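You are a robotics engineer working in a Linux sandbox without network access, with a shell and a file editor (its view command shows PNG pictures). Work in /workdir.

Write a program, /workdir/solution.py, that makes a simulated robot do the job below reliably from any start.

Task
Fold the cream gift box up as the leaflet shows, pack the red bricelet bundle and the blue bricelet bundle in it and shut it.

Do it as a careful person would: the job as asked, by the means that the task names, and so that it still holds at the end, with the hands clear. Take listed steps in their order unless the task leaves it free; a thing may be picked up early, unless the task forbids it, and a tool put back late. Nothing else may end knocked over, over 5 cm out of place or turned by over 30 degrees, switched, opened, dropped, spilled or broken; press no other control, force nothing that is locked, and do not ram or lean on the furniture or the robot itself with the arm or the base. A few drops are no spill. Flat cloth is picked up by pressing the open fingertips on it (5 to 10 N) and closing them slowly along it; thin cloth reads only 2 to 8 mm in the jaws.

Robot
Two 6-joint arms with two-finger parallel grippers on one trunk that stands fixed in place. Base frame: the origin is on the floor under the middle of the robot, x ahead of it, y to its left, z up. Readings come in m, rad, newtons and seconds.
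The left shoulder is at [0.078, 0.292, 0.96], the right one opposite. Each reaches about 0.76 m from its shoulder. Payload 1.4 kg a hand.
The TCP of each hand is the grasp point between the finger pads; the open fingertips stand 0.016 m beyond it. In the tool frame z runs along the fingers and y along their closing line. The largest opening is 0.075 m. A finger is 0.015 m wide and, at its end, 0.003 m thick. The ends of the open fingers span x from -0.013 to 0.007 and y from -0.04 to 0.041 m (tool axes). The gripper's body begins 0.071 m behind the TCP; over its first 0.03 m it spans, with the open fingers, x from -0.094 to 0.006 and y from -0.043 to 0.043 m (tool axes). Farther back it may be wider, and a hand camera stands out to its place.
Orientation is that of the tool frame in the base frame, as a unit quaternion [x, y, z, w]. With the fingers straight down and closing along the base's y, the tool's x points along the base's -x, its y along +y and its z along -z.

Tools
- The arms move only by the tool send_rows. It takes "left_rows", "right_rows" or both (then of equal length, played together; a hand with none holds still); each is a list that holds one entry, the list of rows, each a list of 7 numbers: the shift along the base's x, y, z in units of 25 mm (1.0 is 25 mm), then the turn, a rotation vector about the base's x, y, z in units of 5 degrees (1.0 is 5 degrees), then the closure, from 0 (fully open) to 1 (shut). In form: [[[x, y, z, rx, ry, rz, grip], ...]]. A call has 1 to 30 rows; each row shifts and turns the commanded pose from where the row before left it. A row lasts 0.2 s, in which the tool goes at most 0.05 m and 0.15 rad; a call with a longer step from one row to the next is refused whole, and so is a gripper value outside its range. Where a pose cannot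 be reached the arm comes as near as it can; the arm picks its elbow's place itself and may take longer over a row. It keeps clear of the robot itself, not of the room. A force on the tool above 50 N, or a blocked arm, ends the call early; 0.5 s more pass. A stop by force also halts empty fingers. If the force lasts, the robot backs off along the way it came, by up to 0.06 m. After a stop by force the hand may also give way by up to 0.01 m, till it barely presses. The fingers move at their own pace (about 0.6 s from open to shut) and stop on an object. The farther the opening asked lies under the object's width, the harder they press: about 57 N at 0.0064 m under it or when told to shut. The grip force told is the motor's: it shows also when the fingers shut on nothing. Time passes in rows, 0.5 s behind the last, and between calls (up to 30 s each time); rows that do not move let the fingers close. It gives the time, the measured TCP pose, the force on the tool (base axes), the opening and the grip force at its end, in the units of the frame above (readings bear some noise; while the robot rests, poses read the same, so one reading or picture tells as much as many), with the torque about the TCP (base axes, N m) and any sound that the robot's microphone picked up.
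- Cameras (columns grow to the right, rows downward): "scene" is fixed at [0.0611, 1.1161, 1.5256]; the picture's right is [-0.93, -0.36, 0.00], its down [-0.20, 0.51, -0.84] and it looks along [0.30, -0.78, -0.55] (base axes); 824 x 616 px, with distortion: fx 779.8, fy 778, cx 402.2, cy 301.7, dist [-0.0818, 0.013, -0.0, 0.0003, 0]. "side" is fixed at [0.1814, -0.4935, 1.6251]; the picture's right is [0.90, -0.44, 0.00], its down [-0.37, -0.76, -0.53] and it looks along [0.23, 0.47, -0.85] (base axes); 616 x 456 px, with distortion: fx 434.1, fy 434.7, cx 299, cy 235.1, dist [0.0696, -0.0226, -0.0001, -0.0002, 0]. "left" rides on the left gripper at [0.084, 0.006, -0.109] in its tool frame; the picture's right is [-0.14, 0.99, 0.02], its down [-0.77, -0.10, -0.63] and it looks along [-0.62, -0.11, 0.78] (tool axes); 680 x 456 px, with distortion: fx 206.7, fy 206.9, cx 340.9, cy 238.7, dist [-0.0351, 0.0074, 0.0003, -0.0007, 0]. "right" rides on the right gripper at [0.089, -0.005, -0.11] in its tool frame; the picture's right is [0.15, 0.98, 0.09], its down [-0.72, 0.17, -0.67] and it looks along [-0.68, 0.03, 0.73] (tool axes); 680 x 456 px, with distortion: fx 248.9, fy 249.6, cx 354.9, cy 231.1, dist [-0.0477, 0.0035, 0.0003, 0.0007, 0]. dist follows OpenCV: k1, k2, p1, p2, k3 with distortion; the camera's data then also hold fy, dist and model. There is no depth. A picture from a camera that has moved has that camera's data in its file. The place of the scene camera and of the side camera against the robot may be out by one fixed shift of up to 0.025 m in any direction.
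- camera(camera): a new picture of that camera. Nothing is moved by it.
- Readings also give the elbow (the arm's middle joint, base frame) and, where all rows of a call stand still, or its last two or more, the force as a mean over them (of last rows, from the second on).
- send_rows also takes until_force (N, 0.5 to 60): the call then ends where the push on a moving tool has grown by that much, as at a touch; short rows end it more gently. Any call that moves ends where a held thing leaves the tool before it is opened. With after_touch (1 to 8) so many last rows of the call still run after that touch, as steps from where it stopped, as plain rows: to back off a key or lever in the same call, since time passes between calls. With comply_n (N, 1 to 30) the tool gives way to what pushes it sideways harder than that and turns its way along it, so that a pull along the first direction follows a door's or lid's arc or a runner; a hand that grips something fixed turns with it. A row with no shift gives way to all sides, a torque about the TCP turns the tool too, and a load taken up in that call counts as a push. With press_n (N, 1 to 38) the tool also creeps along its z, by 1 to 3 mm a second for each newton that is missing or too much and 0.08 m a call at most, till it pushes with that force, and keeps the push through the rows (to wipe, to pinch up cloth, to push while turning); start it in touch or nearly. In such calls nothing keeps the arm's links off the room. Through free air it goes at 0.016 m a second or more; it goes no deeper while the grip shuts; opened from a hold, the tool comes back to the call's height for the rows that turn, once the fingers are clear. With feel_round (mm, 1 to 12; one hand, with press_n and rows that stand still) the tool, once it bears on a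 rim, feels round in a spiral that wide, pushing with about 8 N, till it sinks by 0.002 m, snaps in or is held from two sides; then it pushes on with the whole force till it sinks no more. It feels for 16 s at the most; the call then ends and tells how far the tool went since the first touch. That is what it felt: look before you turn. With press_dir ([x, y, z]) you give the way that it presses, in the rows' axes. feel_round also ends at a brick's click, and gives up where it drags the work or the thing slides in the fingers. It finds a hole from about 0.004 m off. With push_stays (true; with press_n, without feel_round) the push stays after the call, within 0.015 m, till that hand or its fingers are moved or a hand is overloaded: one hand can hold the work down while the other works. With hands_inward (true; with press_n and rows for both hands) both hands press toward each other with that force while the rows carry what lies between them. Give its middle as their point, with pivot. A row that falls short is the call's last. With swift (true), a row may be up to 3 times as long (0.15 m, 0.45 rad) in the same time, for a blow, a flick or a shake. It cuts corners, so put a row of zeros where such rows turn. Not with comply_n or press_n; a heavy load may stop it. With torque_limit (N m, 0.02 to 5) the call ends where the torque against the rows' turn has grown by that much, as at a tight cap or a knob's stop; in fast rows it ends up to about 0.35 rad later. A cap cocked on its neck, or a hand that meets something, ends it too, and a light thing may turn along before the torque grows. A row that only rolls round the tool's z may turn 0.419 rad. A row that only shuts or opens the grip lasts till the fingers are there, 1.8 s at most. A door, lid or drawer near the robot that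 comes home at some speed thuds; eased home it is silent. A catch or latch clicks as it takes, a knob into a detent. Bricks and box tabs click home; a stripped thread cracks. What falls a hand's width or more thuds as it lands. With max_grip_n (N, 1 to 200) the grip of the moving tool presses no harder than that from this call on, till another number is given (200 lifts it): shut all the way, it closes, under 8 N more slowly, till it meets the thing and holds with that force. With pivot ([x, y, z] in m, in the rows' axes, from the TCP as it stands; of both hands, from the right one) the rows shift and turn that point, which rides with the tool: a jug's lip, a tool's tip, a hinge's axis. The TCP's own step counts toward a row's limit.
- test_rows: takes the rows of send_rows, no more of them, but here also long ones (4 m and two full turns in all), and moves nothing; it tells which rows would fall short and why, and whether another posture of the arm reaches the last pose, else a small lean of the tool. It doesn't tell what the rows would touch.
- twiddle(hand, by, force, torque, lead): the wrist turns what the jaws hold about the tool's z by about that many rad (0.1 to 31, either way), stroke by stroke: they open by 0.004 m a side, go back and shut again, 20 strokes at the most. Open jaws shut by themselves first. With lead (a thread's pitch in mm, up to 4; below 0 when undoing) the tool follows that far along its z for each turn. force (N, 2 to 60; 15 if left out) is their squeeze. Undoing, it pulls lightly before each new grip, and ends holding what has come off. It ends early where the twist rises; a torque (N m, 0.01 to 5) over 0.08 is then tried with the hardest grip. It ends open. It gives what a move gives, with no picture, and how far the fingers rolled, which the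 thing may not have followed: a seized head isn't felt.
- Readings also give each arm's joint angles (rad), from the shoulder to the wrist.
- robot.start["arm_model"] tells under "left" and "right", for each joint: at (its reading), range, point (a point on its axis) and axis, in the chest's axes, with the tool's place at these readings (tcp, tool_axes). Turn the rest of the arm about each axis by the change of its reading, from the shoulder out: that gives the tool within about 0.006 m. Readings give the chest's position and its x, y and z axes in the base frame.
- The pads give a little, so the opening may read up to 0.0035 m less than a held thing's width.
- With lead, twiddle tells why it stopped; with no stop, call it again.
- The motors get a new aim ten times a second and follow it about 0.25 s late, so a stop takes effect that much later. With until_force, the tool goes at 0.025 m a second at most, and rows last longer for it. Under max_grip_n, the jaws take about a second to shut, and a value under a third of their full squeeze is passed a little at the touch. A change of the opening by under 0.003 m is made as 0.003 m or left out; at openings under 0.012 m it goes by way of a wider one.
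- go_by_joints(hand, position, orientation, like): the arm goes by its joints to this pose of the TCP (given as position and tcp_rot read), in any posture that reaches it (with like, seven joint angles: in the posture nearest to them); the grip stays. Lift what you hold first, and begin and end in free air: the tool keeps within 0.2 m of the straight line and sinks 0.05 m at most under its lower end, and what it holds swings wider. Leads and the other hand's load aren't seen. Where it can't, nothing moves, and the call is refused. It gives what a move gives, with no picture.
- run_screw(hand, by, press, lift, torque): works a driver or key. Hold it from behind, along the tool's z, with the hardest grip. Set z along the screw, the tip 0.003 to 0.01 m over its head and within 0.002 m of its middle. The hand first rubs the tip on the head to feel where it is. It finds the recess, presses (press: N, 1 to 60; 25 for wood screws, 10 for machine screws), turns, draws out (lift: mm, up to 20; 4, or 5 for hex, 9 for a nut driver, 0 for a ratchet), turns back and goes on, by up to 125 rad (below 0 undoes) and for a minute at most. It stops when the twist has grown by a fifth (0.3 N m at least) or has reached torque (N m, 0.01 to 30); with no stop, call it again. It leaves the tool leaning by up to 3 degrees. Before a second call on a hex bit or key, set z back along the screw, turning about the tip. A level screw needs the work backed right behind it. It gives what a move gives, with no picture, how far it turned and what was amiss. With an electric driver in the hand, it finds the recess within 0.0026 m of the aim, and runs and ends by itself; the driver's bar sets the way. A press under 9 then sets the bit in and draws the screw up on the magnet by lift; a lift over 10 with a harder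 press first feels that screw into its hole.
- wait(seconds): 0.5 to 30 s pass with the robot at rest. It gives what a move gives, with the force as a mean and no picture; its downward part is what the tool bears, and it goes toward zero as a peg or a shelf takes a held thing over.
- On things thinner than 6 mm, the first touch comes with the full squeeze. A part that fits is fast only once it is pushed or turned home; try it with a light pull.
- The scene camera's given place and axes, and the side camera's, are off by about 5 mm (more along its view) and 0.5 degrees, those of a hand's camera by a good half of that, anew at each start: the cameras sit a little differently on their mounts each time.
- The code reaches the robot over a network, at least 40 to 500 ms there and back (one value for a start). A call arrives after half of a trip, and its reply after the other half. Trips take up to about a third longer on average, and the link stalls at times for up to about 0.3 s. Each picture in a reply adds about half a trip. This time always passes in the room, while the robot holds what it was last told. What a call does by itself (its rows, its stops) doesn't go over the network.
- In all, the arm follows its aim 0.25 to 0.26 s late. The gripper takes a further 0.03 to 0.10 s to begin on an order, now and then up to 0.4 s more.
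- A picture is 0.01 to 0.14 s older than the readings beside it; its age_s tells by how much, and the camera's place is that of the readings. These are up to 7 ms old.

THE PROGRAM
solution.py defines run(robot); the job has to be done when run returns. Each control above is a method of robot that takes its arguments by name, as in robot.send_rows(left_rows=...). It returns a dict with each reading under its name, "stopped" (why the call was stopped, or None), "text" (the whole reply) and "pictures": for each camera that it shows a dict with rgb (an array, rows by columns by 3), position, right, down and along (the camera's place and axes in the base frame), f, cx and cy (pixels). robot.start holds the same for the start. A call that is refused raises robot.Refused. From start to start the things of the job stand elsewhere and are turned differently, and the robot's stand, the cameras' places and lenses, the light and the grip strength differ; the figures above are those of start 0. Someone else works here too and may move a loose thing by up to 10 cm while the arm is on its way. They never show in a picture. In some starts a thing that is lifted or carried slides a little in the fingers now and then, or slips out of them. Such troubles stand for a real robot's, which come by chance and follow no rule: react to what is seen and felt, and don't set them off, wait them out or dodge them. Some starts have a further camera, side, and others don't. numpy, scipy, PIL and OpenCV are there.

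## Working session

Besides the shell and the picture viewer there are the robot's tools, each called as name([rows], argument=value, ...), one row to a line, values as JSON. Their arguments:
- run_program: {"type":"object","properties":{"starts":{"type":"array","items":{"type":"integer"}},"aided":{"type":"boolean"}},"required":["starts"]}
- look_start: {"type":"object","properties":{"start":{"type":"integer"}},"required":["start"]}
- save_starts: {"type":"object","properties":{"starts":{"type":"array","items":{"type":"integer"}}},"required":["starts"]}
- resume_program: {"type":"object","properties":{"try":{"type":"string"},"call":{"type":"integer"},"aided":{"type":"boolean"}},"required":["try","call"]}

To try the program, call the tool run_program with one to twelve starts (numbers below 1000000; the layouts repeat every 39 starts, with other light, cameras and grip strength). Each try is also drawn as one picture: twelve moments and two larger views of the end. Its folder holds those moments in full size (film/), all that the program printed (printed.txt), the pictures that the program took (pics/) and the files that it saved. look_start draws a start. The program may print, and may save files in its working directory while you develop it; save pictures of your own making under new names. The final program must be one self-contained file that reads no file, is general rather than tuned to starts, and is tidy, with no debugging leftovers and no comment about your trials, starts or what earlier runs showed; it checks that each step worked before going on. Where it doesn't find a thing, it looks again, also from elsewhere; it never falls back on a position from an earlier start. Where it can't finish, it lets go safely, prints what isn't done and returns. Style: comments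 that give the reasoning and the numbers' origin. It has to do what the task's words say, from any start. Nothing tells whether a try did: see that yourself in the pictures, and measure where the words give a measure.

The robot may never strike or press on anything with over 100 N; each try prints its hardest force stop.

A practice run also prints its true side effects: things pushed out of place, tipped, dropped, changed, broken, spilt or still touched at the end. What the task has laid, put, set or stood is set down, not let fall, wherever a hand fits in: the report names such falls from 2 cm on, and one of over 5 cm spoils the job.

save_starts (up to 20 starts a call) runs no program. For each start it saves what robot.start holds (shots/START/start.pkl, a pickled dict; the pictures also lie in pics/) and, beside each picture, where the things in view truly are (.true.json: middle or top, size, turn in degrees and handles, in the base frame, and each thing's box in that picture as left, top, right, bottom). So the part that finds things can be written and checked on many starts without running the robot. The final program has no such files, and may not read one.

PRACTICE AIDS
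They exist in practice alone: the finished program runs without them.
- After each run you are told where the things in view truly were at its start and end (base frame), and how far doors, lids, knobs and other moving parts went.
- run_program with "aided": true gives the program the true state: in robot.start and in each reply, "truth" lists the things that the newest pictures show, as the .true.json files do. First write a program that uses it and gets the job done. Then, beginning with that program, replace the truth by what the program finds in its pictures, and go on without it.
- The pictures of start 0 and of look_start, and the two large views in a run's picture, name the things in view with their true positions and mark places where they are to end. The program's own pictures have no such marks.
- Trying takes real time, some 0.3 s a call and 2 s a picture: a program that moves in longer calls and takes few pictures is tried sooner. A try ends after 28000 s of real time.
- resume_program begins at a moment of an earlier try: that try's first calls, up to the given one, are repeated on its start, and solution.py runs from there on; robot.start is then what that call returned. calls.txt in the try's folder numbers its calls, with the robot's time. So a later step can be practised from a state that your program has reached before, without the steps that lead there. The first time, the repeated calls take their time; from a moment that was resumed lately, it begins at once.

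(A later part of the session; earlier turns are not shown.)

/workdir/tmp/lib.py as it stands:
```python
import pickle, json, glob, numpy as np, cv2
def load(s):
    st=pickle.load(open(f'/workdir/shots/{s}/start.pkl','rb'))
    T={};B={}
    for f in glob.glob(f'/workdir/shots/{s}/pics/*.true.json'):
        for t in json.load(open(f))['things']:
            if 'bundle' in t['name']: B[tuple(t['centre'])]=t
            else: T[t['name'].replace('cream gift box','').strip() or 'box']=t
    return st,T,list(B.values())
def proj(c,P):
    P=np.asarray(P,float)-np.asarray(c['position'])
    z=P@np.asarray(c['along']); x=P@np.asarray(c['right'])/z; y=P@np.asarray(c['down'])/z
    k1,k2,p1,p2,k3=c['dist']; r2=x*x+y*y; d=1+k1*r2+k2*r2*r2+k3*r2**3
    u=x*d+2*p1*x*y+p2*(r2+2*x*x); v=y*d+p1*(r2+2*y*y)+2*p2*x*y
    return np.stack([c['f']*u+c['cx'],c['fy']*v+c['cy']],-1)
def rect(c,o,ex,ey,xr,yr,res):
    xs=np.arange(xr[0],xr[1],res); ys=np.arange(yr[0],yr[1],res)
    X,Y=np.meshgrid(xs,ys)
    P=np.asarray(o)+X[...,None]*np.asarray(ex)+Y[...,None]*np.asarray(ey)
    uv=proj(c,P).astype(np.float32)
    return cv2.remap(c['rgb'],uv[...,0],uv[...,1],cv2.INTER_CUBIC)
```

```bash
cd /workdir && cat src/a_head.py src/b_arm.py
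```

```text
"""Fold the cream gift box, pack the two bricelet bundles in it and shut it."""
import re
from contextlib import suppress
from functools import partial
from itertools import product
from typing import NamedTuple

import cv2
import numpy as np
from scipy.spatial.transform import Rotation

AHEAD, LEFT, UP = np.eye(3)
NONE = np.zeros(3)


class Setback(Exception):
    """A step did not go as meant; it may be tried again after a new look."""


# --------------------------------------------------------------------------------------
# Geometry. Lengths are in metres, forces in newtons, angles in degrees unless noted.
# --------------------------------------------------------------------------------------

def sin(degrees):
    return np.sin(np.radians(degrees))


def cos(degrees):
    return np.cos(np.radians(degrees))


def norm(vectors):
    return np.linalg.norm(vectors, axis=-1)


def unit(vectors):
    return vectors / np.maximum(norm(vectors), 1e-12)[..., None]


def dot(a, b):
    return np.sum(a * b, axis=-1)


def level(vector):
    return vector * (1 - UP)


def heading(vector):
    return np.degrees(np.arctan2(vector[1], vector[0]))


def wrapped(degrees, period=360):
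    return (degrees + period / 2) % period - period / 2


def from_rotvec(radians):
    return Rotation.from_rotvec(radians).as_matrix()


def to_rotvec(matrix):
    return Rotation.from_matrix(matrix).as_rotvec()


def yawed(degrees):
    return from_rotvec(np.multiply.outer(np.radians(degrees), UP))


def tipped(lean):
    """The turn that leans the vertical along `lean`, by that vector's length in degrees."""
    return from_rotvec(np.radians(np.cross(UP, lean)))


def stance(camera, lean=NONE):
    """Tool axes with the fingers down, the camera on the side `camera`, the wrist leaning."""
    x = unit(level(camera))
    return tipped(lean) @ np.column_stack([x, np.cross(x, UP), -UP])


def span(first, last, step):
    """Even steps from first to last, both included, of at most `step`."""
    return np.linspace(first, last, int(np.ceil(abs(last - first) / step)) + 1)


def fit(residuals, guess, spread, noise, start=None, rounds=3):
    """Robust least squares, held to `guess` within `spread`; gives values and covariance."""
    values = np.array(guess if start is None else start, float)
    spread = np.asarray(spread, float)
    for _ in range(rounds):
        misses = residuals(values)
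        slopes = np.array([(residuals(values + nudge) - misses) / nudge.sum()
                           for nudge in np.diag(spread * 1e-3)])
        weighted = slopes / (noise**2 + misses**2 / 4)
        covariance = np.linalg.inv(weighted @ slopes.T + np.diag(spread**-2))
        values = values - covariance @ (weighted @ misses + (values - guess) / spread**2)
    return values, covariance


# --------------------------------------------------------------------------------------
# The arms
# --------------------------------------------------------------------------------------

# Sizes, joint ranges (rad) and the crook of the forearm (rad) are those of the arm model.
SHOULDER = np.array([0.06, 0.3, 0.96])
SHOULDER_PLATE = np.array([[-0.08, -0.45, 0.81], [0.18, 0.45, 0.91]])  # corners, 15 mm to spare
SHOULDER_LINK, UPPER_ARM, FOREARM, WRIST_LINK = 0.02, 0.264, 0.2522, 0.074
CROOK = 0.24
WRIST_TO_TCP = np.array([0.044, 0.0, 0.166])
CAMERA_ON_TOOL = np.array([0.09, 0.0, -0.115])
BODY_ON_TOOL = np.array([-0.04, 0.0, -0.08])
BODY_CORNERS = np.array([[-0.085, -0.043, -0.087], [-0.085, 0.043, -0.087]])  # from the fingertips
FINGERTIP = 0.016
WIDE = 0.075
GENTLE_STRIDE = 0.012  # a row this long changes a push by about 2 N
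# How far the aim may lead the tool (m, rad); a tenth more, and the robot takes the arm for blocked.
MOST_LEAD = np.array([0.225, 0.62])
# 0.02 rad inside the stops; the elbow stays 0.18 rad short of straight, where it is singular.
JOINT_MIN = np.array([-2.56, -1.515, CROOK + 0.18, -1.515, 0.055, -2.04])
JOINT_MAX = np.array([3.0, 2.04, 3.03, 1.515, 3.085, 2.04])
# Room that a pose should leave to these stops (rad), for pushes and for the arm's errors.
JOINT_ROOM = np.array([0.2, 0.2, 0.6, 0.3, 0.3, 0.25])
# Each joint is a spring (N m/rad) that trails its aim by its friction (rad), and its
# weight holds it a little to one side (rad). So a push is had by aiming beyond the place.
JOINT_SPRING = np.array([80.0, 80.0, 80.0, 10.0, 10.0, 10.0])
JOINT_FRICTION = np.array([0.005, 0.014, 0.012, 0.007, 0.007, 0.006])
JOINT_SAG = np.array([-0.001, 0.0, -0.007, 0.006, 0.0, -0.003])


class Arm:
    """Kinematics of one arm; `side` is +1 for the left one and -1 for the right one."""

    def __init__(self, side):
        self.shoulder = SHOULDER * [1, side, 1]
        self.sense = np.array([-side, 1, 1, 1, -side, -side])

    def joints(self, tcp, axes):
        """Joint angles (rad), elbow up, for one pose or a stack of poses."""
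        x, z = axes[..., 0], axes[..., 2]
        wrist = tcp - axes @ WRIST_TO_TCP - self.shoulder
        out = unit(level(wrist))
        pitch = np.arctan2(dot(z, out), z[..., 2]) % (2 * np.pi)
        far = norm(level(wrist)) - SHOULDER_LINK - WRIST_LINK * np.sin(pitch)
        high = wrist[..., 2] - WRIST_LINK * np.cos(pitch)
        cosine = (far**2 + high**2 - UPPER_ARM**2 - FOREARM**2) / (2 * UPPER_ARM * FOREARM)
        bend = np.arccos(np.clip(cosine, -1, 1))
        lift = np.arctan2(far, high) - np.arctan2(
            FOREARM * np.sin(bend), UPPER_ARM + FOREARM * np.cos(bend))
        unrolled = out * np.cos(pitch)[..., None] - UP * np.sin(pitch)[..., None]
        sense = self.sense[0]
        return np.stack([
            sense * np.arctan2(wrist[..., 1], wrist[..., 0]),
            lift,
            bend + CROOK,
            pitch - lift - bend - CROOK,
            np.pi / 2 - sense * np.arcsin(dot(z, np.cross(UP, out))),
            sense * np.arctan2(dot(np.cross(unrolled, x), z), dot(unrolled, x))], axis=-1)

    def chain(self, joints):
        """A point on each joint's axis, and the axis."""
        out = from_rotvec(UP * joints[0] * self.sense[0]) @ AHEAD
        across = np.cross(UP, out)
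        pitch = joints[1:4].sum()
        upper, fore, wrist, unrolled = (
            out * np.sin(angle) + UP * np.cos(angle)
            for angle in (joints[1], joints[1] + joints[2] - CROOK, pitch, pitch + np.pi / 2))
        along = wrist * np.sin(joints[4]) + across * np.cos(joints[4]) * self.sense[4]
        points = np.cumsum([self.shoulder, SHOULDER_LINK * out, UPPER_ARM * upper,
                            FOREARM * fore, WRIST_LINK * wrist, NONE], axis=0)
        return points, np.array([UP, across, across, across, unrolled, along]) * self.sense[:, None]

    def pose(self, joints):
        points, axes = self.chain(joints)
        z = axes[5] * self.sense[5]
        x = from_rotvec(axes[5] * joints[5]) @ axes[4] * self.sense[4]
        tool = np.column_stack([x, np.cross(z, x), z])
        return points[5] + tool @ WRIST_TO_TCP, tool

    def jacobian(self, joints, point):
        points, axes = self.chain(joints)
        return np.vstack([np.cross(axes, point - points).T, axes.T])


class To(NamedTuple):
    """A waypoint of a hand. What is left out stays as it is; To(rows=n) is a pause."""
    tip: np.ndarray = None      # place of the leading fingertip
    axes: np.ndarray = None     # tool axes
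    jaws: float = None          # opening
    push: np.ndarray = None     # force that the tip is to exert
    twist: np.ndarray = None    # torque that the hand is to exert
    rows: int = 0               # rows of 0.2 s to take; 0 leaves it to the speed
    over: float = None          # go up to this height, across, and down, instead of straight
    finger: np.ndarray = None   # from now on the tip on this side leads; NONE: the middle


class Pose(NamedTuple):
    """What a hand is told, as the robot reckons it."""
    tcp: np.ndarray
    axes: np.ndarray
    jaws: float


class Hand:
    """One hand, steered by the true place of a fingertip and the force it is to exert."""

    def __init__(self, rig, name, side):
        self.rig, self.name, self.arm = rig, name, Arm(side)
        self.outward = LEFT * side
        self.flaws = np.zeros(12)   # errors of the joints' zeros, of the arm's place and turn
        self.mount = np.zeros(6)    # shift and turn of the camera on its bracket
        self.finger = 0             # the leading tip: -1 or +1 along the tool's y, 0 between
        self.jaws = self.opening
        self.sent = self.take_stock()  # the pose that the robot aims at

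    def take_stock(self):
        """Mean the hand to be where it is, without any push. Gives that pose."""
        self.tcp, self.axes = self.corrected(*self.reading())
        self.push = self.twist = NONE
        self.joints, self.trailing = self.arm.joints(*self.reading()), np.zeros(6)
        return Pose(*self.reading(), self.jaws)

    def reading(self):
        reply = self.rig.reply
        return (np.array(reply[self.name + "_position"], float),
                Rotation.from_quat(reply[self.name + "_tcp_rot"]).as_matrix())

    def error(self, tcp, axes):
        error = self.arm.jacobian(self.arm.joints(tcp, axes), tcp) @ self.flaws[:6] + self.flaws[6:]
        return error[:3], from_rotvec(error[3:])

    def corrected(self, tcp, axes):
        shift, turn = self.error(tcp, axes)
        return tcp + shift, turn @ axes

    def uncorrected(self, tcp, axes):
        guess = tcp, axes
        for _ in range(2):
            shift, turn = self.error(*guess)
            guess = tcp - shift, turn.T @ axes
        return guess

    def lead(self, jaws):
        """The leading fingertip in the tool frame."""
        return np.array([0.0, self.finger * jaws / 2, FINGERTIP])

    @property
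    def tip(self):
        """Where the leading fingertip has got to."""
        tcp, axes = self.corrected(*self.reading())
        return tcp + axes @ self.lead(self.jaws)

    @property
    def aim(self):
        """Where the leading fingertip was last sent."""
        return self.tcp + self.axes @ self.lead(self.jaws)

    @property
    def opening(self):
        return self.rig.reply[self.name + "_gripper_width"]

    def command(self, tip, axes, jaws, push, twist):
        """The pose to ask of the robot so that the tip comes to this place with this push."""
        lead = self.lead(jaws)
        self.tcp, self.axes, self.jaws = tip - axes @ lead, axes, jaws
        self.push, self.twist = push, twist
        tcp, axes = self.uncorrected(self.tcp, axes)
        tip = tcp + axes @ lead
        # High up or far out, wrist or elbow near their stops: lean toward the shoulder instead.
        for _ in range(40):
            joints = self.arm.joints(tip - axes @ lead, axes)
            excess = max(joints[3] - JOINT_MAX[3] + 0.025, JOINT_MIN[2] + 0.08 - joints[2])
            if excess < 0.002:
                break
            axes = from_rotvec(-self.arm.chain(joints)[1][1] * min(0.4 * excess, 0.03)) @ axes
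        # Friction changes sides within 0.012 rad of a joint's turning back.
        self.trailing = np.clip(self.trailing + (joints - self.joints) / 0.006, -1, 1)
        self.joints = joints
        jacobian = self.arm.jacobian(joints, tip)
        winding = jacobian.T @ np.r_[push, twist] / JOINT_SPRING
        winding /= max(1, *norm((jacobian @ winding).reshape(2, 3)) / MOST_LEAD)
        aims = joints + JOINT_FRICTION * self.trailing + JOINT_SAG + winding
        return Pose(*self.arm.pose(np.clip(aims, JOINT_MIN, JOINT_MAX)), jaws)

    def track(self, way, speed):
        """The pose for each row along these waypoints."""
        poses = []
        for point in way:
            if point.finger is not None:
                axes = self.axes if point.axes is None else point.axes
                self.finger = np.sign(axes[:, 1] @ point.finger)
            if point.over is not None:
                poses += self.track(self.detour(point), speed)
                continue
            start = To(self.aim, self.axes, self.jaws, self.push, self.twist)
            goal = To(*(old if new is None else new for old, new in zip(start, point)))
            shift, turn = goal.tip - start.tip, to_rotvec(goal.axes @ start.axes.T)
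            # A push grows by 2 N a row at most, so that the soft arm does not overshoot.
            rows = point.rows or int(np.ceil(max(
                1, norm(shift) / (0.2 * speed), norm(turn) / min(0.12, 2 * speed),
                norm(goal.push - start.push) / 2)))
            for part in np.arange(1, rows + 1) / rows:
                blend = [old + (new - old) * part for old, new in zip(start[2:5], goal[2:5])]
                poses.append(self.command(start.tip + shift * part, from_rotvec(turn * part) @ start.axes, *blend))
        return poses

    def detour(self, goal):
        here = level(self.aim) + UP * max(goal.over, self.aim[2])
        there = level(goal.tip) + UP * max(goal.over, goal.tip[2])
        way = [To(here, push=NONE, twist=NONE)]
        # The shorter way round may lead through the wrist's stop: go by the middle of its range.
        if abs(self.arm.joints(there, goal.axes)[5] - self.joints[5]) > 2.2:
            middle = (here + there) / 2
            way.append(To(middle, stance(self.arm.shoulder - middle)))
        return way + [To(there, goal.axes, goal.jaws), To(goal.tip)]

    def move(self, *way, **options):
        self.rig.move({self: way}, **options)

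    def strain(self, tips, axes):
        """For a stack of poses: 0 where the arm has room to spare, over 1 where it has none."""
        tcp = tips - axes[..., 2] * FINGERTIP
        middle = np.unravel_index(norm(level(tcp) - AHEAD * 0.35 - self.outward * 0.15).argmin(),
                                  tcp.shape[:-1])
        axes = np.broadcast_to(axes, tcp.shape + (3,))
        shift, turn = self.error(tcp[middle], axes[middle])
        tcp, axes = tcp - shift, turn.T @ axes
        joints = self.arm.joints(tcp, axes)
        room = np.minimum(joints - JOINT_MIN, JOINT_MAX - joints)
        wrist, *parts = (tcp + axes @ part for part in (-WRIST_TO_TCP, BODY_ON_TOOL, CAMERA_ON_TOOL,
                                                        (BODY_ON_TOOL + CAMERA_ON_TOOL) / 2))
        body, camera, bracket = (norm(level(part - np.clip(part, *SHOULDER_PLATE))) for part in parts)
        cramped = np.maximum(0, 1 - np.min([body - 0.055, camera - 0.02, bracket - 0.02], axis=0) / 0.04)
        # Once the elbow is straight, only the wrist's distance tells how far out of reach it is.
        stretched = np.maximum(0, norm(level(wrist - self.arm.shoulder)) - 0.5) * (room[..., 2] < 0) / 0.03
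        return np.sum(np.maximum(0, 1 - room / JOINT_ROOM)**2, axis=-1) + cramped**2 + stretched

    def balls(self):
        """Centres and radii of balls that cover the arm, to tell what it hides in a picture."""
        tcp, axes = self.corrected(*self.reading())
        links = self.arm.chain(self.arm.joints(tcp, axes))[0]
        half = self.opening / 2
        rods = [([0, s * (half + 0.002), 0.012], [-0.012, s * (half + 0.013), -0.05], 0.007, 0.02)
                for s in (-1, 1)]                                               # fingers
        rods += [([-0.04, -0.03, -0.08], [-0.04, 0.03, -0.08], 0.042, 0.042),   # their slide
                 ([-0.044, 0, -0.09], [-0.044, 0, -0.2], 0.05, 0.05),           # motor and wrist
                 ([0, 0, -0.12], CAMERA_ON_TOOL, 0.014, 0.024)]                 # camera
        rods = [(tcp + axes @ a, tcp + axes @ b, *radii) for a, b, *radii in rods]
        rods += [(a, b, 0.06, 0.06) for a, b in zip(links[1:4], links[2:5])]
        return np.vstack([np.linspace(np.r_[a, ra], np.r_[b, rb], 8) for a, b, ra, rb in rods])


class Rig:
    """Both hands and the link to the robot."""

    def __init__(self, robot):
        self.robot, self.reply = robot, robot.start
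        self.hands = [Hand(self, "left", 1), Hand(self, "right", -1)]
        self.fixed_cameras = {}  # true place and axes of those that have been gauged
        self.clicks = 0
        self.in_step = True      # whether the robot aims exactly where the hands think it does

    def move(self, ways, speed=0.1, **options):
        """Lead one hand or both, together, along their waypoints."""
        tracks = {hand: hand.track(way, speed) for hand, way in ways.items()}
        self.play([{hand: track[min(row, len(track) - 1)] for hand, track in tracks.items()}
                   for row in range(max(map(len, tracks.values())))], **options)

    def deploy(self, goals):
        """Send each hand to a waypoint; the one that goes farther outward first, to make room."""
        for hand in sorted(goals, key=lambda hand: (hand.aim - goals[hand].tip) @ hand.outward):
            hand.move(goals[hand], speed=0.18)

    def play(self, goals, stride=0.048, patience=2, **options):
        """Send rows through these poses. A row is at most `stride` long, and three times that in rad."""
        while goals:
            rows, passed = {hand: [] for hand in goals[0]}, []
            while goals and len(passed) < 30:
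                steps = {hand: (pose.tcp - hand.sent.tcp, to_rotvec(pose.axes @ hand.sent.axes.T))
                         for hand, pose in goals[0].items()}
                part = stride / max(stride, *(max(norm(shift), norm(turn) / 3) for shift, turn in steps.values()))
                for hand, (shift, turn) in steps.items():
                    hand.sent = Pose(hand.sent.tcp + part * shift, from_rotvec(part * turn) @ hand.sent.axes,
                                     goals[0][hand].jaws)
                    rows[hand].append(np.r_[part * shift / 0.025, part * np.degrees(turn) / 5,
                                            np.clip(1 - hand.sent.jaws / WIDE, 0, 1)].tolist())
                passed.append({hand: hand.sent for hand in steps})
                goals = goals[1:] if part == 1 else goals
            before = {hand: hand.reading() for hand in self.hands}
            self.reply = self.robot.send_rows(**{hand.name + "_rows": [own] for hand, own in rows.items()}, **options)
            self.clicks += str(self.reply.get("heard")).count("click")
            trouble = self.reply["stopped"] or "".join(re.findall(r".*short by.*", self.reply["text"]))
            if not trouble:
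                continue
            row = min(map(int, re.findall(r"row (\d+)", trouble)), default=len(passed))
            meant = {hand: passed[row - 1].get(hand, hand.sent) for hand in self.hands}
            self.in_step = False
            for hand in self.hands:
                # A stop puts both aims where the hands then are, and a hand that pressed springs back.
                stopped_at = before[hand] if norm(hand.push) > 17 else hand.reading()
                hand.sent = Pose(*stopped_at, hand.jaws) if self.reply["stopped"] else meant[hand]
            # The robot may take a push that is meant for a blocked arm, and card that gives
            # way between the jaws for a dropped load. Then the move goes on.
            if not (patience and re.search("blocked|left the tool", trouble)
                    and any(norm(hand.push) > 3 for hand in rows)):
                raise Setback(trouble)
            patience -= 1
            NOTE("fix", "resume")
            self.play([meant], GENTLE_STRIDE, patience)
            goals = passed[row:] + goals

    def relax(self):
        """Take off all pushes where the tips have got to."""
        self.play([{hand: hand.take_stock() for hand in self.hands}], GENTLE_STRIDE)

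    def free_hands(self, height):
        """Let go and rise. The jaws open fully first, since springy card would cling to them."""
        with suppress(Setback, self.robot.Refused):
            self.relax()
            self.move({hand: [To(jaws=WIDE if hand.opening > 0.001 else 0.0, rows=5), To(rows=3)]
                       for hand in self.hands})
        # Hands that are too close to each other to rise have to part as well.
        for apart in (0, 0.03, 0.05):
            with suppress(Setback, self.robot.Refused):
                self.move({hand: [To(level(hand.aim) + hand.outward * apart + UP * max(height, hand.aim[2]), rows=12)]
                           for hand in self.hands}, max_grip_n=200)
                return self.regain_step()

    def regain_step(self):
        """In free air: make sure of the robot's aims again. A move by joints sets them anew."""
        for hand in self.hands:
            if not self.in_step or norm(hand.tip - hand.aim) > 0.008:
                NOTE("fix", "step", norm(hand.tip - hand.aim) * 1000)
                tcp, axes = hand.reading()
                self.reply = self.robot.go_by_joints(
                    hand=hand.name, position=(tcp + hand.outward * 0.02).tolist(),
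                    orientation=Rotation.from_matrix(axes).as_quat().tolist(),
                    like=self.reply[hand.name + "_joint angles"])
                hand.sent = hand.take_stock()
        self.in_step = True
```

```bash
cd /workdir && sed -n 1,330p src/g_fold.py
```

```text
# --------------------------------------------------------------------------------------
# The folds. All places and directions here are in the frame of the box.
# --------------------------------------------------------------------------------------

X, Y = AHEAD, LEFT
SPRING_BACK = 0.58        # let go, a crease keeps this much of the angle at which it was held
EARS = ("front ear", "back ear")
END = {TRAY: -Y, LID: Y}  # each hand leans toward its own end, away from the other hand


def at(x, y, z=0.0):
    return np.array([x, y, z])


def holding(role, lean=41, inward=8):
    """The gripper's body, which stands out opposite the camera, turns away from the other hand."""
    return stance(-END[role] * 0.3 - X, END[role] * lean - X * inward)


def astride(lean):
    """The jaws open along y, and the wrist leans along y by this angle."""
    return tipped(Y * lean) @ stance(-X, -X * 6)


def scooping(out, side, lean):
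    """The flat pad of the outer finger faces a panel's edge, undercutting it by 8 degrees.

    The pad's lower corner goes first, so that the finger cannot ride up over the edge.
    """
    return from_rotvec(np.radians(0.3 * lean) * np.cross(out, side)) @ tipped(out * 8) @ stance(side, side * lean)


class Crease(NamedTuple):
    """A crease seen along its line; angles count from the flat panel upward."""
    hinge: np.ndarray
    out: np.ndarray

    def ray(self, angle):
        return self.out * cos(angle) + UP * sin(angle)

    def at(self, radius, angle):
        return self.hinge + radius * self.ray(angle)

    def radius(self, point):
        return np.hypot((point - self.hinge) @ UP, (point - self.hinge) @ self.out)

    def angle(self, point):
        return 90 - heading([(point - self.hinge) @ UP, (point - self.hinge) @ self.out])


class PanelJob(NamedTuple):
    """A panel, and how the hands stand to fold it."""
    name: object
    role: int              # the hand that folds it
    crease: Crease
    height: float          # from the crease to the panel's edge
    axes: np.ndarray
    held: np.ndarray       # where the other hand holds the blank down
    holding: np.ndarray

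    def start(self, angle=0):
        """Where the finger comes down beside the panel."""
        return self.crease.at(self.height * cos(angle) + 0.015, 0)


class Folds:
    """The hands' moves for each fold.

    A fresh crease gives at about 0.25 N m, which is 5 N at a wall's edge, and is soft after
    that. As it springs back, a wall that is to stand upright has to be bent to 155 degrees or
    more, and held there for two seconds. Each move leaves the folds that it expects in the
    model of the box, for the next look to check.
    """

    def __init__(self, bench):
        self.rig, self.box, self.hands = bench.rig, bench.box, bench.hands
        self.width, self.depth, self.height = self.box.pattern.size
        self.lid_start = self.depth / 2 + self.height
        self.lid_width, self.lid_length = self.width - 0.0088, self.depth - 0.01
        self.lid_end = self.lid_start + self.lid_length
        self.flap, self.ear_length = self.height - 0.009, 0.36 * self.width
        self.front = Crease(at(-0.008, -self.depth / 2, CARD / 2), -Y)
        self.back = Crease(at(-0.008, self.depth / 2), Y)
        self.lid_hinge = Crease(self.back.at(self.height, 90), Y)
        self.rim = at(-0.008, (RIM - self.depth) / 2, self.height)
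        self.felt = dict.fromkeys(self.box.folds, 0)  # how often each crease was felt to go all the way
        self.started = set()                          # the walls and wings that were twisted off the table

    def together(self, ways, **options):
        self.rig.move({own.hand: map(own.to_base, way) for own, way in ways.items()}, **options)

    def approach(self, goals):
        """Bring the hands over all walls to these waypoints."""
        self.rig.deploy({own.hand: own.to_base(goal._replace(over=goal.over or HIGH))
                         for own, goal in goals.items()})

    @staticmethod
    def above(place, axes):
        """The shut fingers, ready to press on a place."""
        return To(place + UP * 0.015, axes, 0.0, finger=NONE)

    @staticmethod
    def hold(hand, place, force):
        hand.move(To(place - UP * 0.002), To(push=-UP * force), speed=0.03)

    def withdraw(self):
        """Take the push off gently where the tips have got to, and go straight up."""
        self.together({hand: [To(hand.tip, push=NONE, rows=7),
                              To(level(hand.tip) + UP * max(HIGH, hand.tip[2]))] for hand in self.hands})

    @staticmethod
    def check_pinch(hand, thickness=CARD):
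        """The pads give by a millimetre or so; card that is held askew reads thicker."""
        if not 0.25 * thickness < hand.opening < thickness + 0.003:
            raise Setback(f"the jaws closed to {hand.opening * 1000:.1f} mm")

    @staticmethod
    def touch_down(worker, crease):
        """Set the finger on the table. Gives the crease at the table's height as it was felt."""
        worker.move(To(level(worker.aim) - UP * 0.004, rows=5), To(push=-UP * 4.5, rows=3))
        NOTE("down")
        if worker.tip[2] > BUNDLE_HEIGHT / 2:
            raise Setback("something lies under the finger")
        return Crease(level(crease.hinge) + UP * worker.tip[2], crease.out)

    @staticmethod
    def crank(worker, crease, radius, goal, steady=NONE):
        """Push a panel round to an angle, always square to where the finger has got to.

        A further push drags the finger along the panel to its radius; a steady one may take it 8 mm beyond.
        """
        force, angle, slack = 3.0, crease.angle(worker.tip), 0.008 * steady.any()
        for _ in range(20):
            if angle >= goal:
                return
            beyond = crease.radius(worker.tip) - radius
            drag = crease.ray(angle) * np.clip(500 * (np.clip(beyond, 0, slack) - beyond), -4, 4)
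            worker.move(To(crease.at(radius, angle + 15), push=crease.ray(angle + 100) * force + drag + steady, rows=3))
            NOTE("crank", angle, force, beyond * 1000)
            before, angle = angle, crease.angle(worker.tip)
            if angle - before < 6:
                force = min(force + 1.5, 14)

    def fold_over(self, job, moment):
        """Bend a panel that stands off the table all the way over, and press it down with this moment."""
        worker, holder = self.hands[job.role], self.hands[1 - job.role]
        height, raised = job.height, min(self.box.folds[job.name], 40)
        # The outer finger goes before the panel's edge, while the inner one spans the panel.
        self.approach({worker: To(job.start(raised) + UP * 0.012, job.axes, height + 0.02, finger=job.crease.out),
                       holder: self.above(job.held, job.holding)})
        self.hold(holder, job.held, 26)
        crease = self.touch_down(worker, job.crease)
        # The edge now stands off the table and meets the pad 16 mm up; it rolls on the pad
        # till the fingertip lies against the panel.
        radius, lower, first = height - 0.014, 0.016 * crease.ray(82), max(raised, 20)
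        self.together({worker: [To(crease.at(height, first) - lower + crease.out * 0.017, push=NONE, rows=3),
                                To(crease.at(height, first) - lower, push=-crease.out * 6, rows=6)]
                       + [To(crease.at(height, angle) - lower, rows=1,
                             jaws=np.interp(angle, [first, 70], [height + 0.02, 0.04]),
                             push=crease.ray(angle + 90) * 4 - crease.ray(angle) * 6 * cos(angle))
                          for angle in span(first + 2, 82, 5)],
                       holder: [To(rows=3), To(push=crease.out * 4 - UP * 26, rows=6)]})
        self.crank(worker, crease, radius, 135)
        lever = crease.radius(worker.tip)
        force = moment * (1 + 0.2 * self.felt[job.name]) / min(lever, radius)
        worker.move(To(crease.at(radius, 164), push=crease.ray(254) * min(force, 30)), To(rows=14))
        NOTE("pressed", crease.angle(worker.tip), lever / height)
        # With the panel under it, the finger stays some degrees over the floor.
        if 135 <= crease.angle(worker.tip) < 178 and lever < 1.2 * height:
            self.felt[job.name] += 1
            self.box.folds[job.name] = SPRING_BACK * crease.angle(worker.tip)
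        self.together({worker: [To(worker.tip, push=NONE)]
                       + [To(crease.at(radius, angle)) for angle in span(125, 70, 25)]
                       + [To(crease.at(height + 0.015, 75))],
                       holder: [To(push=-UP * 14, rows=5)]}, speed=0.05)
        self.withdraw()

    def side_job(self, name, role, hinge, height, held):
        """The hands stand one behind the other, so their wrists lean apart and away from each other."""
        side = name[1]
        return PanelJob(name, role, Crease(hinge, side * X), height, scooping(side * X, END[role], 24),
                        held, holding(1 - role, inward=8 if side == FAR else -4))

    def wall_job(self, side):
        return self.side_job(("wall", side), TRAY, at(side * self.width / 2, -0.012), self.height,
                             at(-side * (self.width / 2 - 0.035), 0.02))

    def wing_job(self, side):
        return self.side_job(("wing", side), LID, at(side * self.lid_width / 2, self.lid_end - 0.06), self.flap,
                             at(-side * (self.width / 2 - 0.04), self.lid_end - 0.085))

    def front_ear(self, side):
        return Crease(at(side * (self.width + self.height - 0.006) / 2, CARD - self.depth / 2), -Y)

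    def ear_end_pose(self, side, wall, ear, swivel, out=0.0):
        """Tip and axes that pinch a front ear's end when its wall and it are raised by these angles.

        The hand is swivelled outward round its pads, which keeps its body and camera off the table.
        """
        hinge, turn = at(side * self.width / 2, 0), tipped(-side * wall * X)
        axes = turn @ from_rotvec(np.radians(side * swivel) * self.front.ray(ear + 90)) @ astride(ear - 90)
        pads = hinge + turn @ (self.front_ear(side).at(self.ear_length - 0.012, ear) - hinge)
        return pads + axes[:, 2] * (0.01 - out), axes

    def flat_holder(self, side):
        return at(side * (self.width / 2 - 0.05), 0.02), stance(Y, Y * 37)

    def pinch_ear(self, side):
        """Scoop a front ear up, so that it stays 14 mm off the table, and take it by its end.

        Its short crease gives at 1.5 N: the pad's lower corner pushes on the edge and lifts it by friction.
        """
        worker, holder = self.hands
        ear, length, floor = self.front_ear(side), self.ear_length, self.flat_holder(side)
        start, under = ear.at(length + 0.015, 0) + UP * 0.012, ear.at(length - 0.022, 6)
        tip, axes = self.ear_end_pose(side, 0, 45, 15)
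        flat = self.box.folds["front ear", side] < 10
        self.approach({worker: To(start, astride(-8) if flat else axes, WIDE, finger=-Y), holder: self.above(*floor)})
        self.hold(holder, floor[0], 22)
        if flat:
            felt = self.touch_down(worker, ear)
            # With less than 4 N on the table, the joints' friction might float the finger over the edge.
            self.together({worker: [To(felt.at(length - 0.002, 0), push=Y * 3 - UP * 4.5, rows=8),
                                    To(push=Y * 9 - UP * 4, rows=6), To(push=Y * 8, rows=4)],
                           holder: [To(rows=8), To(push=-Y * 4 - UP * 22, rows=6)]})
            worker.move(*(To(felt.at(length - 0.002, angle), push=ear.ray(angle + 90) - ear.ray(angle) * 8, rows=1)
                          for angle in span(0, 40, 2)))
            NOTE("scoop", felt.angle(worker.tip), felt.radius(worker.tip) / length)
            self.together({worker: [To(worker.tip, push=NONE, rows=5), To(level(start) + UP * worker.tip[2])],
                           holder: [To(push=-UP * 22, rows=5)]})
        worker.move(To(level(start) + UP * under[2], axes, 0.05))
        NOTE("before")
        worker.move(To(under, push=Y - UP), To(tip, axes, 0.0, NONE, rows=6), To(rows=2), speed=0.05)
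        NOTE("pinch", worker.opening * 1000)
        self.check_pinch(worker)

    def start_wall(self, side):
        """Twist a side wall upright by its front ear."""
        worker = self.hands[TRAY]
        pose, twist = partial(self.ear_end_pose, side), -side * 0.25 * Y
        self.pinch_ear(side)
        worker.move(*(To(*pose(wall, 45, 15), twist=twist, rows=1) for wall in span(0, 51, 3)), To(rows=4))
        NOTE("twist", worker.opening * 1000)
        worker.move(To(*pose(40, 45, 15), twist=NONE, rows=3), To(jaws=0.008, rows=2), To(*pose(40, 45, 55), rows=8),
                    To(jaws=0.0, rows=3), To(rows=1))
        NOTE("swivel", worker.opening * 1000)
        self.check_pinch(worker)
        # An ear that stayed bent inward would prop the wall up later, so it is turned back.
        worker.move(*(To(*pose(wall, np.interp(wall, [45, 85], [45, 10]), 55), twist=twist / 2, rows=1)
                      for wall in span(40, 85, 3)),
                    *(To(*pose(85, ear, 55), rows=1) for ear in span(5, -32, 5)), To(rows=8))
        NOTE("back", worker.opening * 1000)
        self.check_pinch(worker)
        self.started.add(("wall", side))
        self.box.folds.update({("wall", side): SPRING_BACK * 82, ("front ear", side): 0})
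        worker.move(To(*pose(82, -3, 55), twist=NONE), To(jaws=0.03, rows=3), To(*pose(82, -3, 55, 0.04)))
        NOTE("left")
        self.withdraw()

    def side_wall(self, job):
        # From 135 degrees on the ears lie on the blank and have to be bent back, which they stay
        # by some 42 degrees: hence the large moment.
        self.fold_over(job, 0.75)
        self.box.folds.update({(ear, job.name[1]): -42 for ear in EARS})

    def ear_pose(self, side, end, angle, radius=None):
        """Tip and axes that pinch an ear from above when it is turned in by this angle."""
        along = end * Y * cos(angle) - side * X * sin(angle)
        corner = at(side * self.width / 2, end * (self.depth / 2 - CARD), self.height - 0.0195)
        # At a far ear the fingers' wider side faces the corner, where it would jam.
        return corner + along * (radius or (0.047 if side == FAR else 0.04)), stance(side * along)

    def ear_holder(self):
        return at(0, self.lid_start + 0.08), holding(LID, 26)

    def ear(self, side, end):
        worker, holder = self.hands
        name = "back ear" if end > 0 else "front ear", side
        now = self.box.folds[name]
        # The wrist cannot turn as far back as the ear may stand, so the wide jaws gather it in
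        # from anywhere between -48 and 25 degrees.
        first, middle = (10, -29) if now < 20 else (now, now)
        around, axes = self.ear_pose(side, end, middle, 0.033)[0], self.ear_pose(side, end, first)[1]
        self.approach({worker: To(around + UP * 0.04, axes, 0.07 if now < 20 else 0.045, finger=NONE),
                       holder: self.above(*self.ear_holder())})
        self.hold(holder, self.ear_holder()[0], 18)
        worker.move(To(around), To(*self.ear_pose(side, end, first, 0.033), 0.025, rows=5),
                    To(*self.ear_pose(side, end, first), rows=2), To(jaws=0.0, rows=3), speed=0.06)
        self.check_pinch(worker)
        worker.move(*(To(*self.ear_pose(side, end, angle), twist=UP * 0.07 * side * end, rows=1)
                      for angle in span(first, 165, 7)), To(rows=10))
        NOTE("twist")
        self.check_pinch(worker)
        self.felt[name] += 1
        self.box.folds[name] = SPRING_BACK * 160
        worker.move(*(To(*self.ear_pose(side, end, angle), twist=NONE, rows=1) for angle in span(165, 98, 7)),
                    To(jaws=0.02, rows=3))
        self.withdraw()

    def front_grips(self):
        """Where the lid's hand lifts the near wall, and where it then holds the floor.

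        That is 56 mm clear of the back ears, unless the other hand needs the room.
        """
        return ((at(-self.width / 2, 0.01, self.height - 0.02), stance(Y, Y * 15)),
                (at(0, max(self.depth / 2 - 0.056, 0.114 - self.depth / 2)), stance(Y, Y * 37)))

    def bend_front(self):
        """Raise front and inner wall as one, and bend the inner wall over the ears.

        This long panel would buckle if it were scooped, so the box is tilted to get under it.
        """
        worker, holder = self.hands
        front, length = self.front, 2 * self.height + 0.005
        (wall, pinching), floor = self.front_grips()
        self.approach({holder: To(wall + UP * 0.04, pinching, 0.045, finger=NONE),
                       worker: To(front.at(length + 0.025, 0) + UP * 0.008, astride(-45), 0.034, finger=-Y)})
        holder.move(To(wall), To(jaws=0.0, rows=4), To(wall + UP * 0.02, tipped(Y * 3) @ pinching, rows=4),
                    speed=0.06)
        NOTE("tilt", holder.opening * 1000)
        worker.move(To(front.at(length - 0.016, 0) + UP * 0.005), speed=0.05)
        holder.move(To(wall + UP * 0.008), To(jaws=0.03, rows=4), To(wall + UP * 0.055), speed=0.06)
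        self.approach({holder: self.above(*floor)})
        self.hold(holder, floor[0], 22)
        worker.move(*(To(front.at(length - 0.022, angle), astride(np.interp(angle, [30, 88], [-45, -5])),
                         push=front.ray(angle + 90) * 3, rows=1) for angle in span(8, 88, 4)))
        NOTE("up")
        top = Crease(front.at(self.height, 90), -Y)
        self.crank(worker, top, self.height - 0.016, 188, Y * 3)
        worker.move(To(rows=8))
```

```bash
cd /workdir && cat src/c_box.py | sed -n 120,187p; cat tmp/cm.py; cat tmp/pl.py; cat tmp/s.sh; cat tmp/t.sh; ls runs | tail -5; sh tmp/t.sh 118_start22 "crank" | head -60
```

```text
    def frames(self, folds):
        """Turn and shift of each panel from the flat; any fold may be an array of angles."""
        frames = {None: (np.eye(3)[None], NONE[None, None])}
        for name, panel in self.pattern.panels.items():
            turn, shift = frames[panel.parent]
            own = tipped(np.outer(folds[name], panel.out)) @ turn
            frames[name] = own, shift + panel.hinge[None] @ (turn - own)
        del frames[None]
        return frames

    def edges(self, frames):
        """Points on all edges and creases, and their directions, in the box frame."""
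        count = max(len(turn) for turn, _ in frames.values())
        stack = np.zeros((count, 1, 1))
        points = [stack + self.stations[name][0] @ turn + shift for name, (turn, shift) in frames.items()]
        directions = [stack + self.stations[name][1] @ turn for name, (turn, _) in frames.items()]
        return np.hstack(points), np.hstack(directions)

    def footprint(self):
        """Points on the table under the box's edges, in the box frame."""
        return level(self.edges(self.frames(self.folds))[0][0, ::2])

    def in_sight(self, frames, points, eye):
        """Which of these points no panel hides from the eye."""
        seen = np.ones(points.shape[:-1], bool)
        for name, (turn, shift) in frames.items():
            corners = self.pattern.panels[name].corners
            flat, flat_eye = ((place - shift) @ turn.swapaxes(1, 2) - UP * CARD / 2
                              for place in (points, eye))
            behind = flat[..., 2] * np.sign(flat_eye[..., 2]) < -0.8 * CARD
            flat, ray = flat[behind], (flat_eye - flat)[behind]
            crossing = flat - ray * flat[:, 2:] / ray[:, 2:]
            inward = np.cross(UP, np.roll(corners, -1, axis=0) - corners)
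            seen[behind] &= np.any(crossing @ inward.T < dot(corners, inward), axis=1)
        return seen


class BoxHand:
    """A hand, led in the frame of the box."""

    def __init__(self, hand, box):
        self.hand, self.box = hand, box

    @property
    def tip(self):
        return self.box.from_base(self.hand.tip)

    @property
    def aim(self):
        return self.box.from_base(self.hand.aim)

    @property
    def opening(self):
        return self.hand.opening

    def to_base(self, point):
        box = self.box
        converters = dict(tip=box.to_base, axes=lambda axes: box.axes @ axes * [1, box.way, 1],
                          push=box.axes.dot, finger=box.axes.dot, twist=lambda twist: box.axes @ twist * box.way,
                          over=lambda height: height + box.centre[2])
        return point._replace(**{field: convert(getattr(point, field))
                                 for field, convert in converters.items() if getattr(point, field) is not None})

    def move(self, *way, **options):
        self.hand.move(*map(self.to_base, way), **options)


# cost maps (min over yaw) per step: python3 tmp/cm.py RUN i j ..
import sys,pickle
exec(open('/workdir/tmp/off.py').read()); exec(open('/workdir/dev/wrap.py').read())
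run=sys.argv[1]; L=pickle.load(open(f'/workdir/runs/{run}/log.pkl','rb'))
class R: start=L[0][2]
J=Job(R); restore(J,pickle.load(open(f'/workdir/runs/{run}/state0.pkl','rb'))); P=Planner(J,J.list_steps())
print([(i,*np.round(c[:2]*1000).astype(int).tolist(),int(y)) for i,(c,y) in enumerate(P.plan(0))])
for i in map(int,sys.argv[2:]):
    c=P.costs[i].reshape(len(set(P.centres[:,0])),-1,13); xs=sorted(set(P.centres[:,0])); ys=P.centres[:,1].reshape(c.shape)[0,:,0]
    print(P.steps[i].name); print('    ',*[f'{y*100:7.0f}' for y in ys[::3]])
    for x,r in list(zip(xs,c))[::3]: print(f'{x:.2f}',*[f'{min(v.min(),9.9):3.1f}/{v.argmin()*5-30:3d}' for v in r[::3]])
# plans with costs: python3 tmp/pl.py RUN...
import sys,pickle
exec(open('/workdir/tmp/off.py').read()); exec(open('/workdir/dev/wrap.py').read())
for run in sorted(g for r in sys.argv[1:] for g in glob.glob(f'/workdir/runs/{r}*')):
    L=pickle.load(open(f'{run}/log.pkl','rb'))
    class R: start=L[0][2]
    J=Job(R); restore(J,pickle.load(open(f'{run}/state0.pkl','rb'))); P=Planner(J,J.list_steps()); s=''; last=None
    for i,(c,y) in enumerate(P.plan(0)):
        if last is None or norm(c-last[0])>0 or y!=last[1]: s+=f' [{i}:{c[0]*100:.0f},{c[1]*100*J.box.way:.0f},{y:.0f}]'
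        last=c,y; k=P.cost(P.steps[i],c[None],np.array([y]))[0]
        if k>.35: s+=f' {i}={k:.1f}'
    print(run[-7:],s)
python3 /workdir/tmp/sum.py "$@" | sed -E 's/ (n|f)(FE|BE)-?[0-9]+(\/-?[0-9]+)?//g; s/\[([0-9]+)#[0-9]+\]/[\1]/g; s/ (back|lid)-?[0-9]?[0-9](\/-?[0-9]+)? (lid-?[0-9](\/-?[0-9]+)?) / /g; s/ moved-?[0-9],-?[0-9]\b//g'
# short trace: sh tmp/t.sh RUN [grep -v pattern]
cat /workdir/runs/$1*/trace.txt | grep -vE "moved|${2:-XXXX}" | sed -E 's/ -?[0-9]+,-?[0-9]+,-?[0-9]+$//; s/\|  \|/|/' | cut -c1-140
117_start30
117_start37
118_start22
118_start37
118_start38
#69 survey 159,185,50 160,186 1,1,0 3,3,-1 | d0,0,-0 | -21,-233,217
== 0 the near side wall off the table #69
#69 aside 388,520 242 | d0,0,-0 | -21,-233,217
#73 close 0,-1 | d0,0,-0 | -21,-233,217
#75 grip 0 | d0,0,-0 | -21,-233,217
#81 close 3,-1 | d0,0,-0 | -21,-233,217
#83 grip 48.6 | d0,0,-0 | -21,-233,217
#85 above 48.6 | d0,0,-0 | -21,-233,217
#86 down 48.6 | d0,0,-0 | -21,-233,217
#94 look q0.32 343,-189,-6 | d0,-1,-0
#110 look q0.35 387,-100,14 | d0,0,-0
#114 down  | d1,-1,-0 | -104,-160,-3
#116 scoop 39.5 1.02 | nFE=38 | d1,-1,-0 | -103,-134,34
#118 before  | nFE=15 | d1,-1,-0 | -100,-164,5
#119 pinch 2.1 | nFE=46 | d1,0,-0 | -97,-117,28
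#120 twist 2.1 | nW=51 | d1,0,-0 | -72,-116,31
#121 swivel 4.8 | nW=26 nFE=51 | d1,0,-0 | -68,-121,31
#123 back 2.1 | nW=88 nFE=-28 | d-2,0,-4 t1 | -116,-124,3
#124 left  | nW=48 nFE=2 | d2,3,-0 | -88,-151,49
#134 look q0.33 387,-99,14 nW~48 nFE~0 nBE~0 | d-1,0,0
== 1 the near side wall up #134
#150 look q0.33 426,86,-12 | d-2,-1,-1
#154 down  | d-2,-1,-1 | -135,-13,1
  >>    !! ['right ow 6 (row 6: the arm would meet the other arm; short by 0.006 m and 0.017 rad)']
  >> the near side wall up: right hand out of reach, approached as far as the arm can: row 6 (row 6: the arm would meet the other arm; short
#158 fix step 2.22 | d6,-1,0 | -105,-11,125
#159 fix step 8.55 | d6,-1,0 | -105,-11,125
#169 look q0.31 434,85,-11 nW~48 nFE~0 nBE~0 | d-2,-1,-1
#179 fix step 8.15 | d3,1,0 | 3,-89,147
#186 look q0.32 420,101,-14 | d-2,-2,-1
  >>    !! ['right ow 19 (row 19: the arm would meet the other arm; short by 0.006 m and 0.017 rad)']
  >> the near side wall up: right hand out of reach, approached as far as the arm can: row 19 (row 19: the arm would meet the other arm; sho
#191 fix step 5.07 | d-2,-2,-1 | -126,-20,128
#192 fix step 11.2 | d-2,-2,-1 | -126,-20,128
#202 look q0.33 420,101,-14 nW~48 nFE~0 nBE~0 | d-2,-2,-1
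#206 down  | d-2,-2,-1 | -134,-14,1
#207 fix resume | d-2,-2,-1 | -99,-10,24
#208 fix resume | d0,-2,0 | -96,-9,24
  >>    !! ['left hw 8 (row 8: the arm would meet the other arm; short by 0.008 m and 0.017 rad)']
  >> the near side wall up: left hand out of reach, approached as far as the arm can: row 8 (row 8: the arm would meet the other arm; short 
#212 fix step 3.24 | d21,-4,2 | -91,-11,119
#213 fix step 2.6 | d21,-4,2 | -91,-11,119
  >> STOP at 1
```

```bash
cd /workdir && cat tmp/off.py; sed -n 1,60p dev/wrap.py; grep -l "meet the other" runs/*/trace.txt | tr '\n' ' '
```

```text
"""offline helpers"""
import sys,glob,time,pickle,json; sys.path.insert(0,'/workdir/tmp')
from lib import load
for f in sorted(glob.glob('/workdir/src/[a-y]_*.py')): exec(compile(open(f).read(),f,'exec'))
np.set_printoptions(precision=1,suppress=True,linewidth=200)
def truthpose(T):
    b=T['box']; c=np.array(b['centre'][:2]); k=next(k for k in('lid flap','lid','back wall','front wall') if k in T); v=(np.array(T[k]['centre'][:2])-c)*(-1 if k=='front wall' else 1)
    H=np.mean([2*np.linalg.norm(np.subtract(T[q]['centre'],T[q]['pivot'])) for q in('left side','right side','front wall','back wall') if q in T])
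    return np.array([*c,b['foot_top_z'][0]]),np.degrees(np.arctan2(v[1],v[0]))-90,np.array([b['size'][0],b['size'][1],H])
class Still:
    def __init__(s,st): s.start=st
    def camera(s,camera): return s.start
class Replay:
    """plays back a logged run; motion calls just advance"""
    Refused=RuntimeError
    def __init__(s,run):
        s.dir=glob.glob(f'/workdir/runs/{run}')[0]; s.log=pickle.load(open(s.dir+'/log.pkl','rb')); s.start=s.log[0][2]; s.i=0
        s.cams=[i for i,e in enumerate(s.log) if e[0]=='camera']
        fs=sorted((f for f in glob.glob(s.dir+'/pics/*.png')),key=lambda f:int(f.split('/')[-1].split('_')[0])); s.files=dict(zip(s.cams,fs[-len(s.cams):]))
    def send_rows(s,**k):
        if s.i+1<len(s.log) and s.log[s.i+1][0]!='camera': s.i+=1
        return s.log[s.i][2]
    def camera(s,camera):
        s.i=next(i for i in s.cams if i>s.i); r=dict(s.log[s.i][2]); r['pictures']={camera:dict(r['pictures'][camera],rgb=cv2.imread(s.files[s.i])[...,::-1])}; return r
import pickle, traceback, sys, os, time as _time
class Spy:
    """dev: logs every call"""
    def __init__(s,robot): s.r=robot; s.start=robot.start; s.Refused=robot.Refused; s.log=[('start',{},s.slim(robot.start))]; s.n=0; s.T={}; s.fresh=set(); s.note(robot.start)
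    def slim(s,r): return {**r,'pictures':{k:{a:b for a,b in v.items() if a!='rgb'} for k,v in (r.get('pictures') or {}).items()}}
    def note(s,r):
        if r.get('truth'): s.fresh=set(); s.B=[]
        for t in r.get('truth',[]):
            if 'bundle' in t['name']: s.B.append(t); continue
            if 'cream gift box' not in t['name']: continue
            k=t['name'].replace('cream gift box','').strip() or 'box'; s.T[k]=t; s.fresh.add(k)
    def __getattr__(s,name):
        def call(**kw):
            r=getattr(s.r,name)(**kw); s.n+=1; s.log.append((name,kw,s.slim(r))); s.note(r)
            if 'short by' in r['text']: print('   !!',[l[:6]+l[60:] for l in r['text'].split('\n') if 'short by' in l])
            if r.get('heard'): print('   HEARD',s.n,r['heard'])
            return r
        return call
def run(robot):
    global SPY
    SPY=Spy(robot)
    try: main(SPY)
    except Exception: print(traceback.format_exc(limit=-4)[-900:])
    finally: pickle.dump(SPY.log,open('log.pkl','wb'))
def snapshot(J):
    b=J.box
    return dict(hands=[{k:tuple(v) if k=='sent' else v for k,v in vars(h).items() if k not in('rig','arm')} for h in J.rig.hands],fixed=J.rig.fixed_cameras,clicks=J.rig.clicks,size=b.pattern.size,box={k:getattr(b,k) for k in('centre','yaw','way','folds')},table=vars(J.table),bundles={k:tuple(v) for k,v in J.bundles.items()},g=J.g,clarity=J.clarity)
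def restore(J,d):
    for h,x in zip(J.rig.hands,d['hands']): vars(h).update(x); h.sent=Pose(*h.sent[:2],h.jaws); h.twist=NONE
    J.rig.fixed_cameras,J.rig.clicks,J.g=d['fixed'],d['clicks'],d['g']
    J.box=Box(Pattern(*d['size']),NONE,0); vars(J.box).update(d['box']); J.hands=[BoxHand(h,J.box) for h in J.rig.hands[::-J.box.way]]
    J.clarity=d.get('clarity',.35); J.table=Table.__new__(Table); vars(J.table).update(d['table']); J.bundles={k:Bundle(*v) for k,v in d['bundles'].items()}
runs/069_start9/trace.txt runs/074_start9/trace.txt runs/090_start19/trace.txt runs/090_start3/trace.txt runs/090_start4/trace.txt runs/090_start7/trace.txt runs/091_start7/trace.txt runs/092_start3/trace.txt runs/096_start14/trace.txt runs/112_start22/trace.txt runs/118_start22/trace.txt 
```

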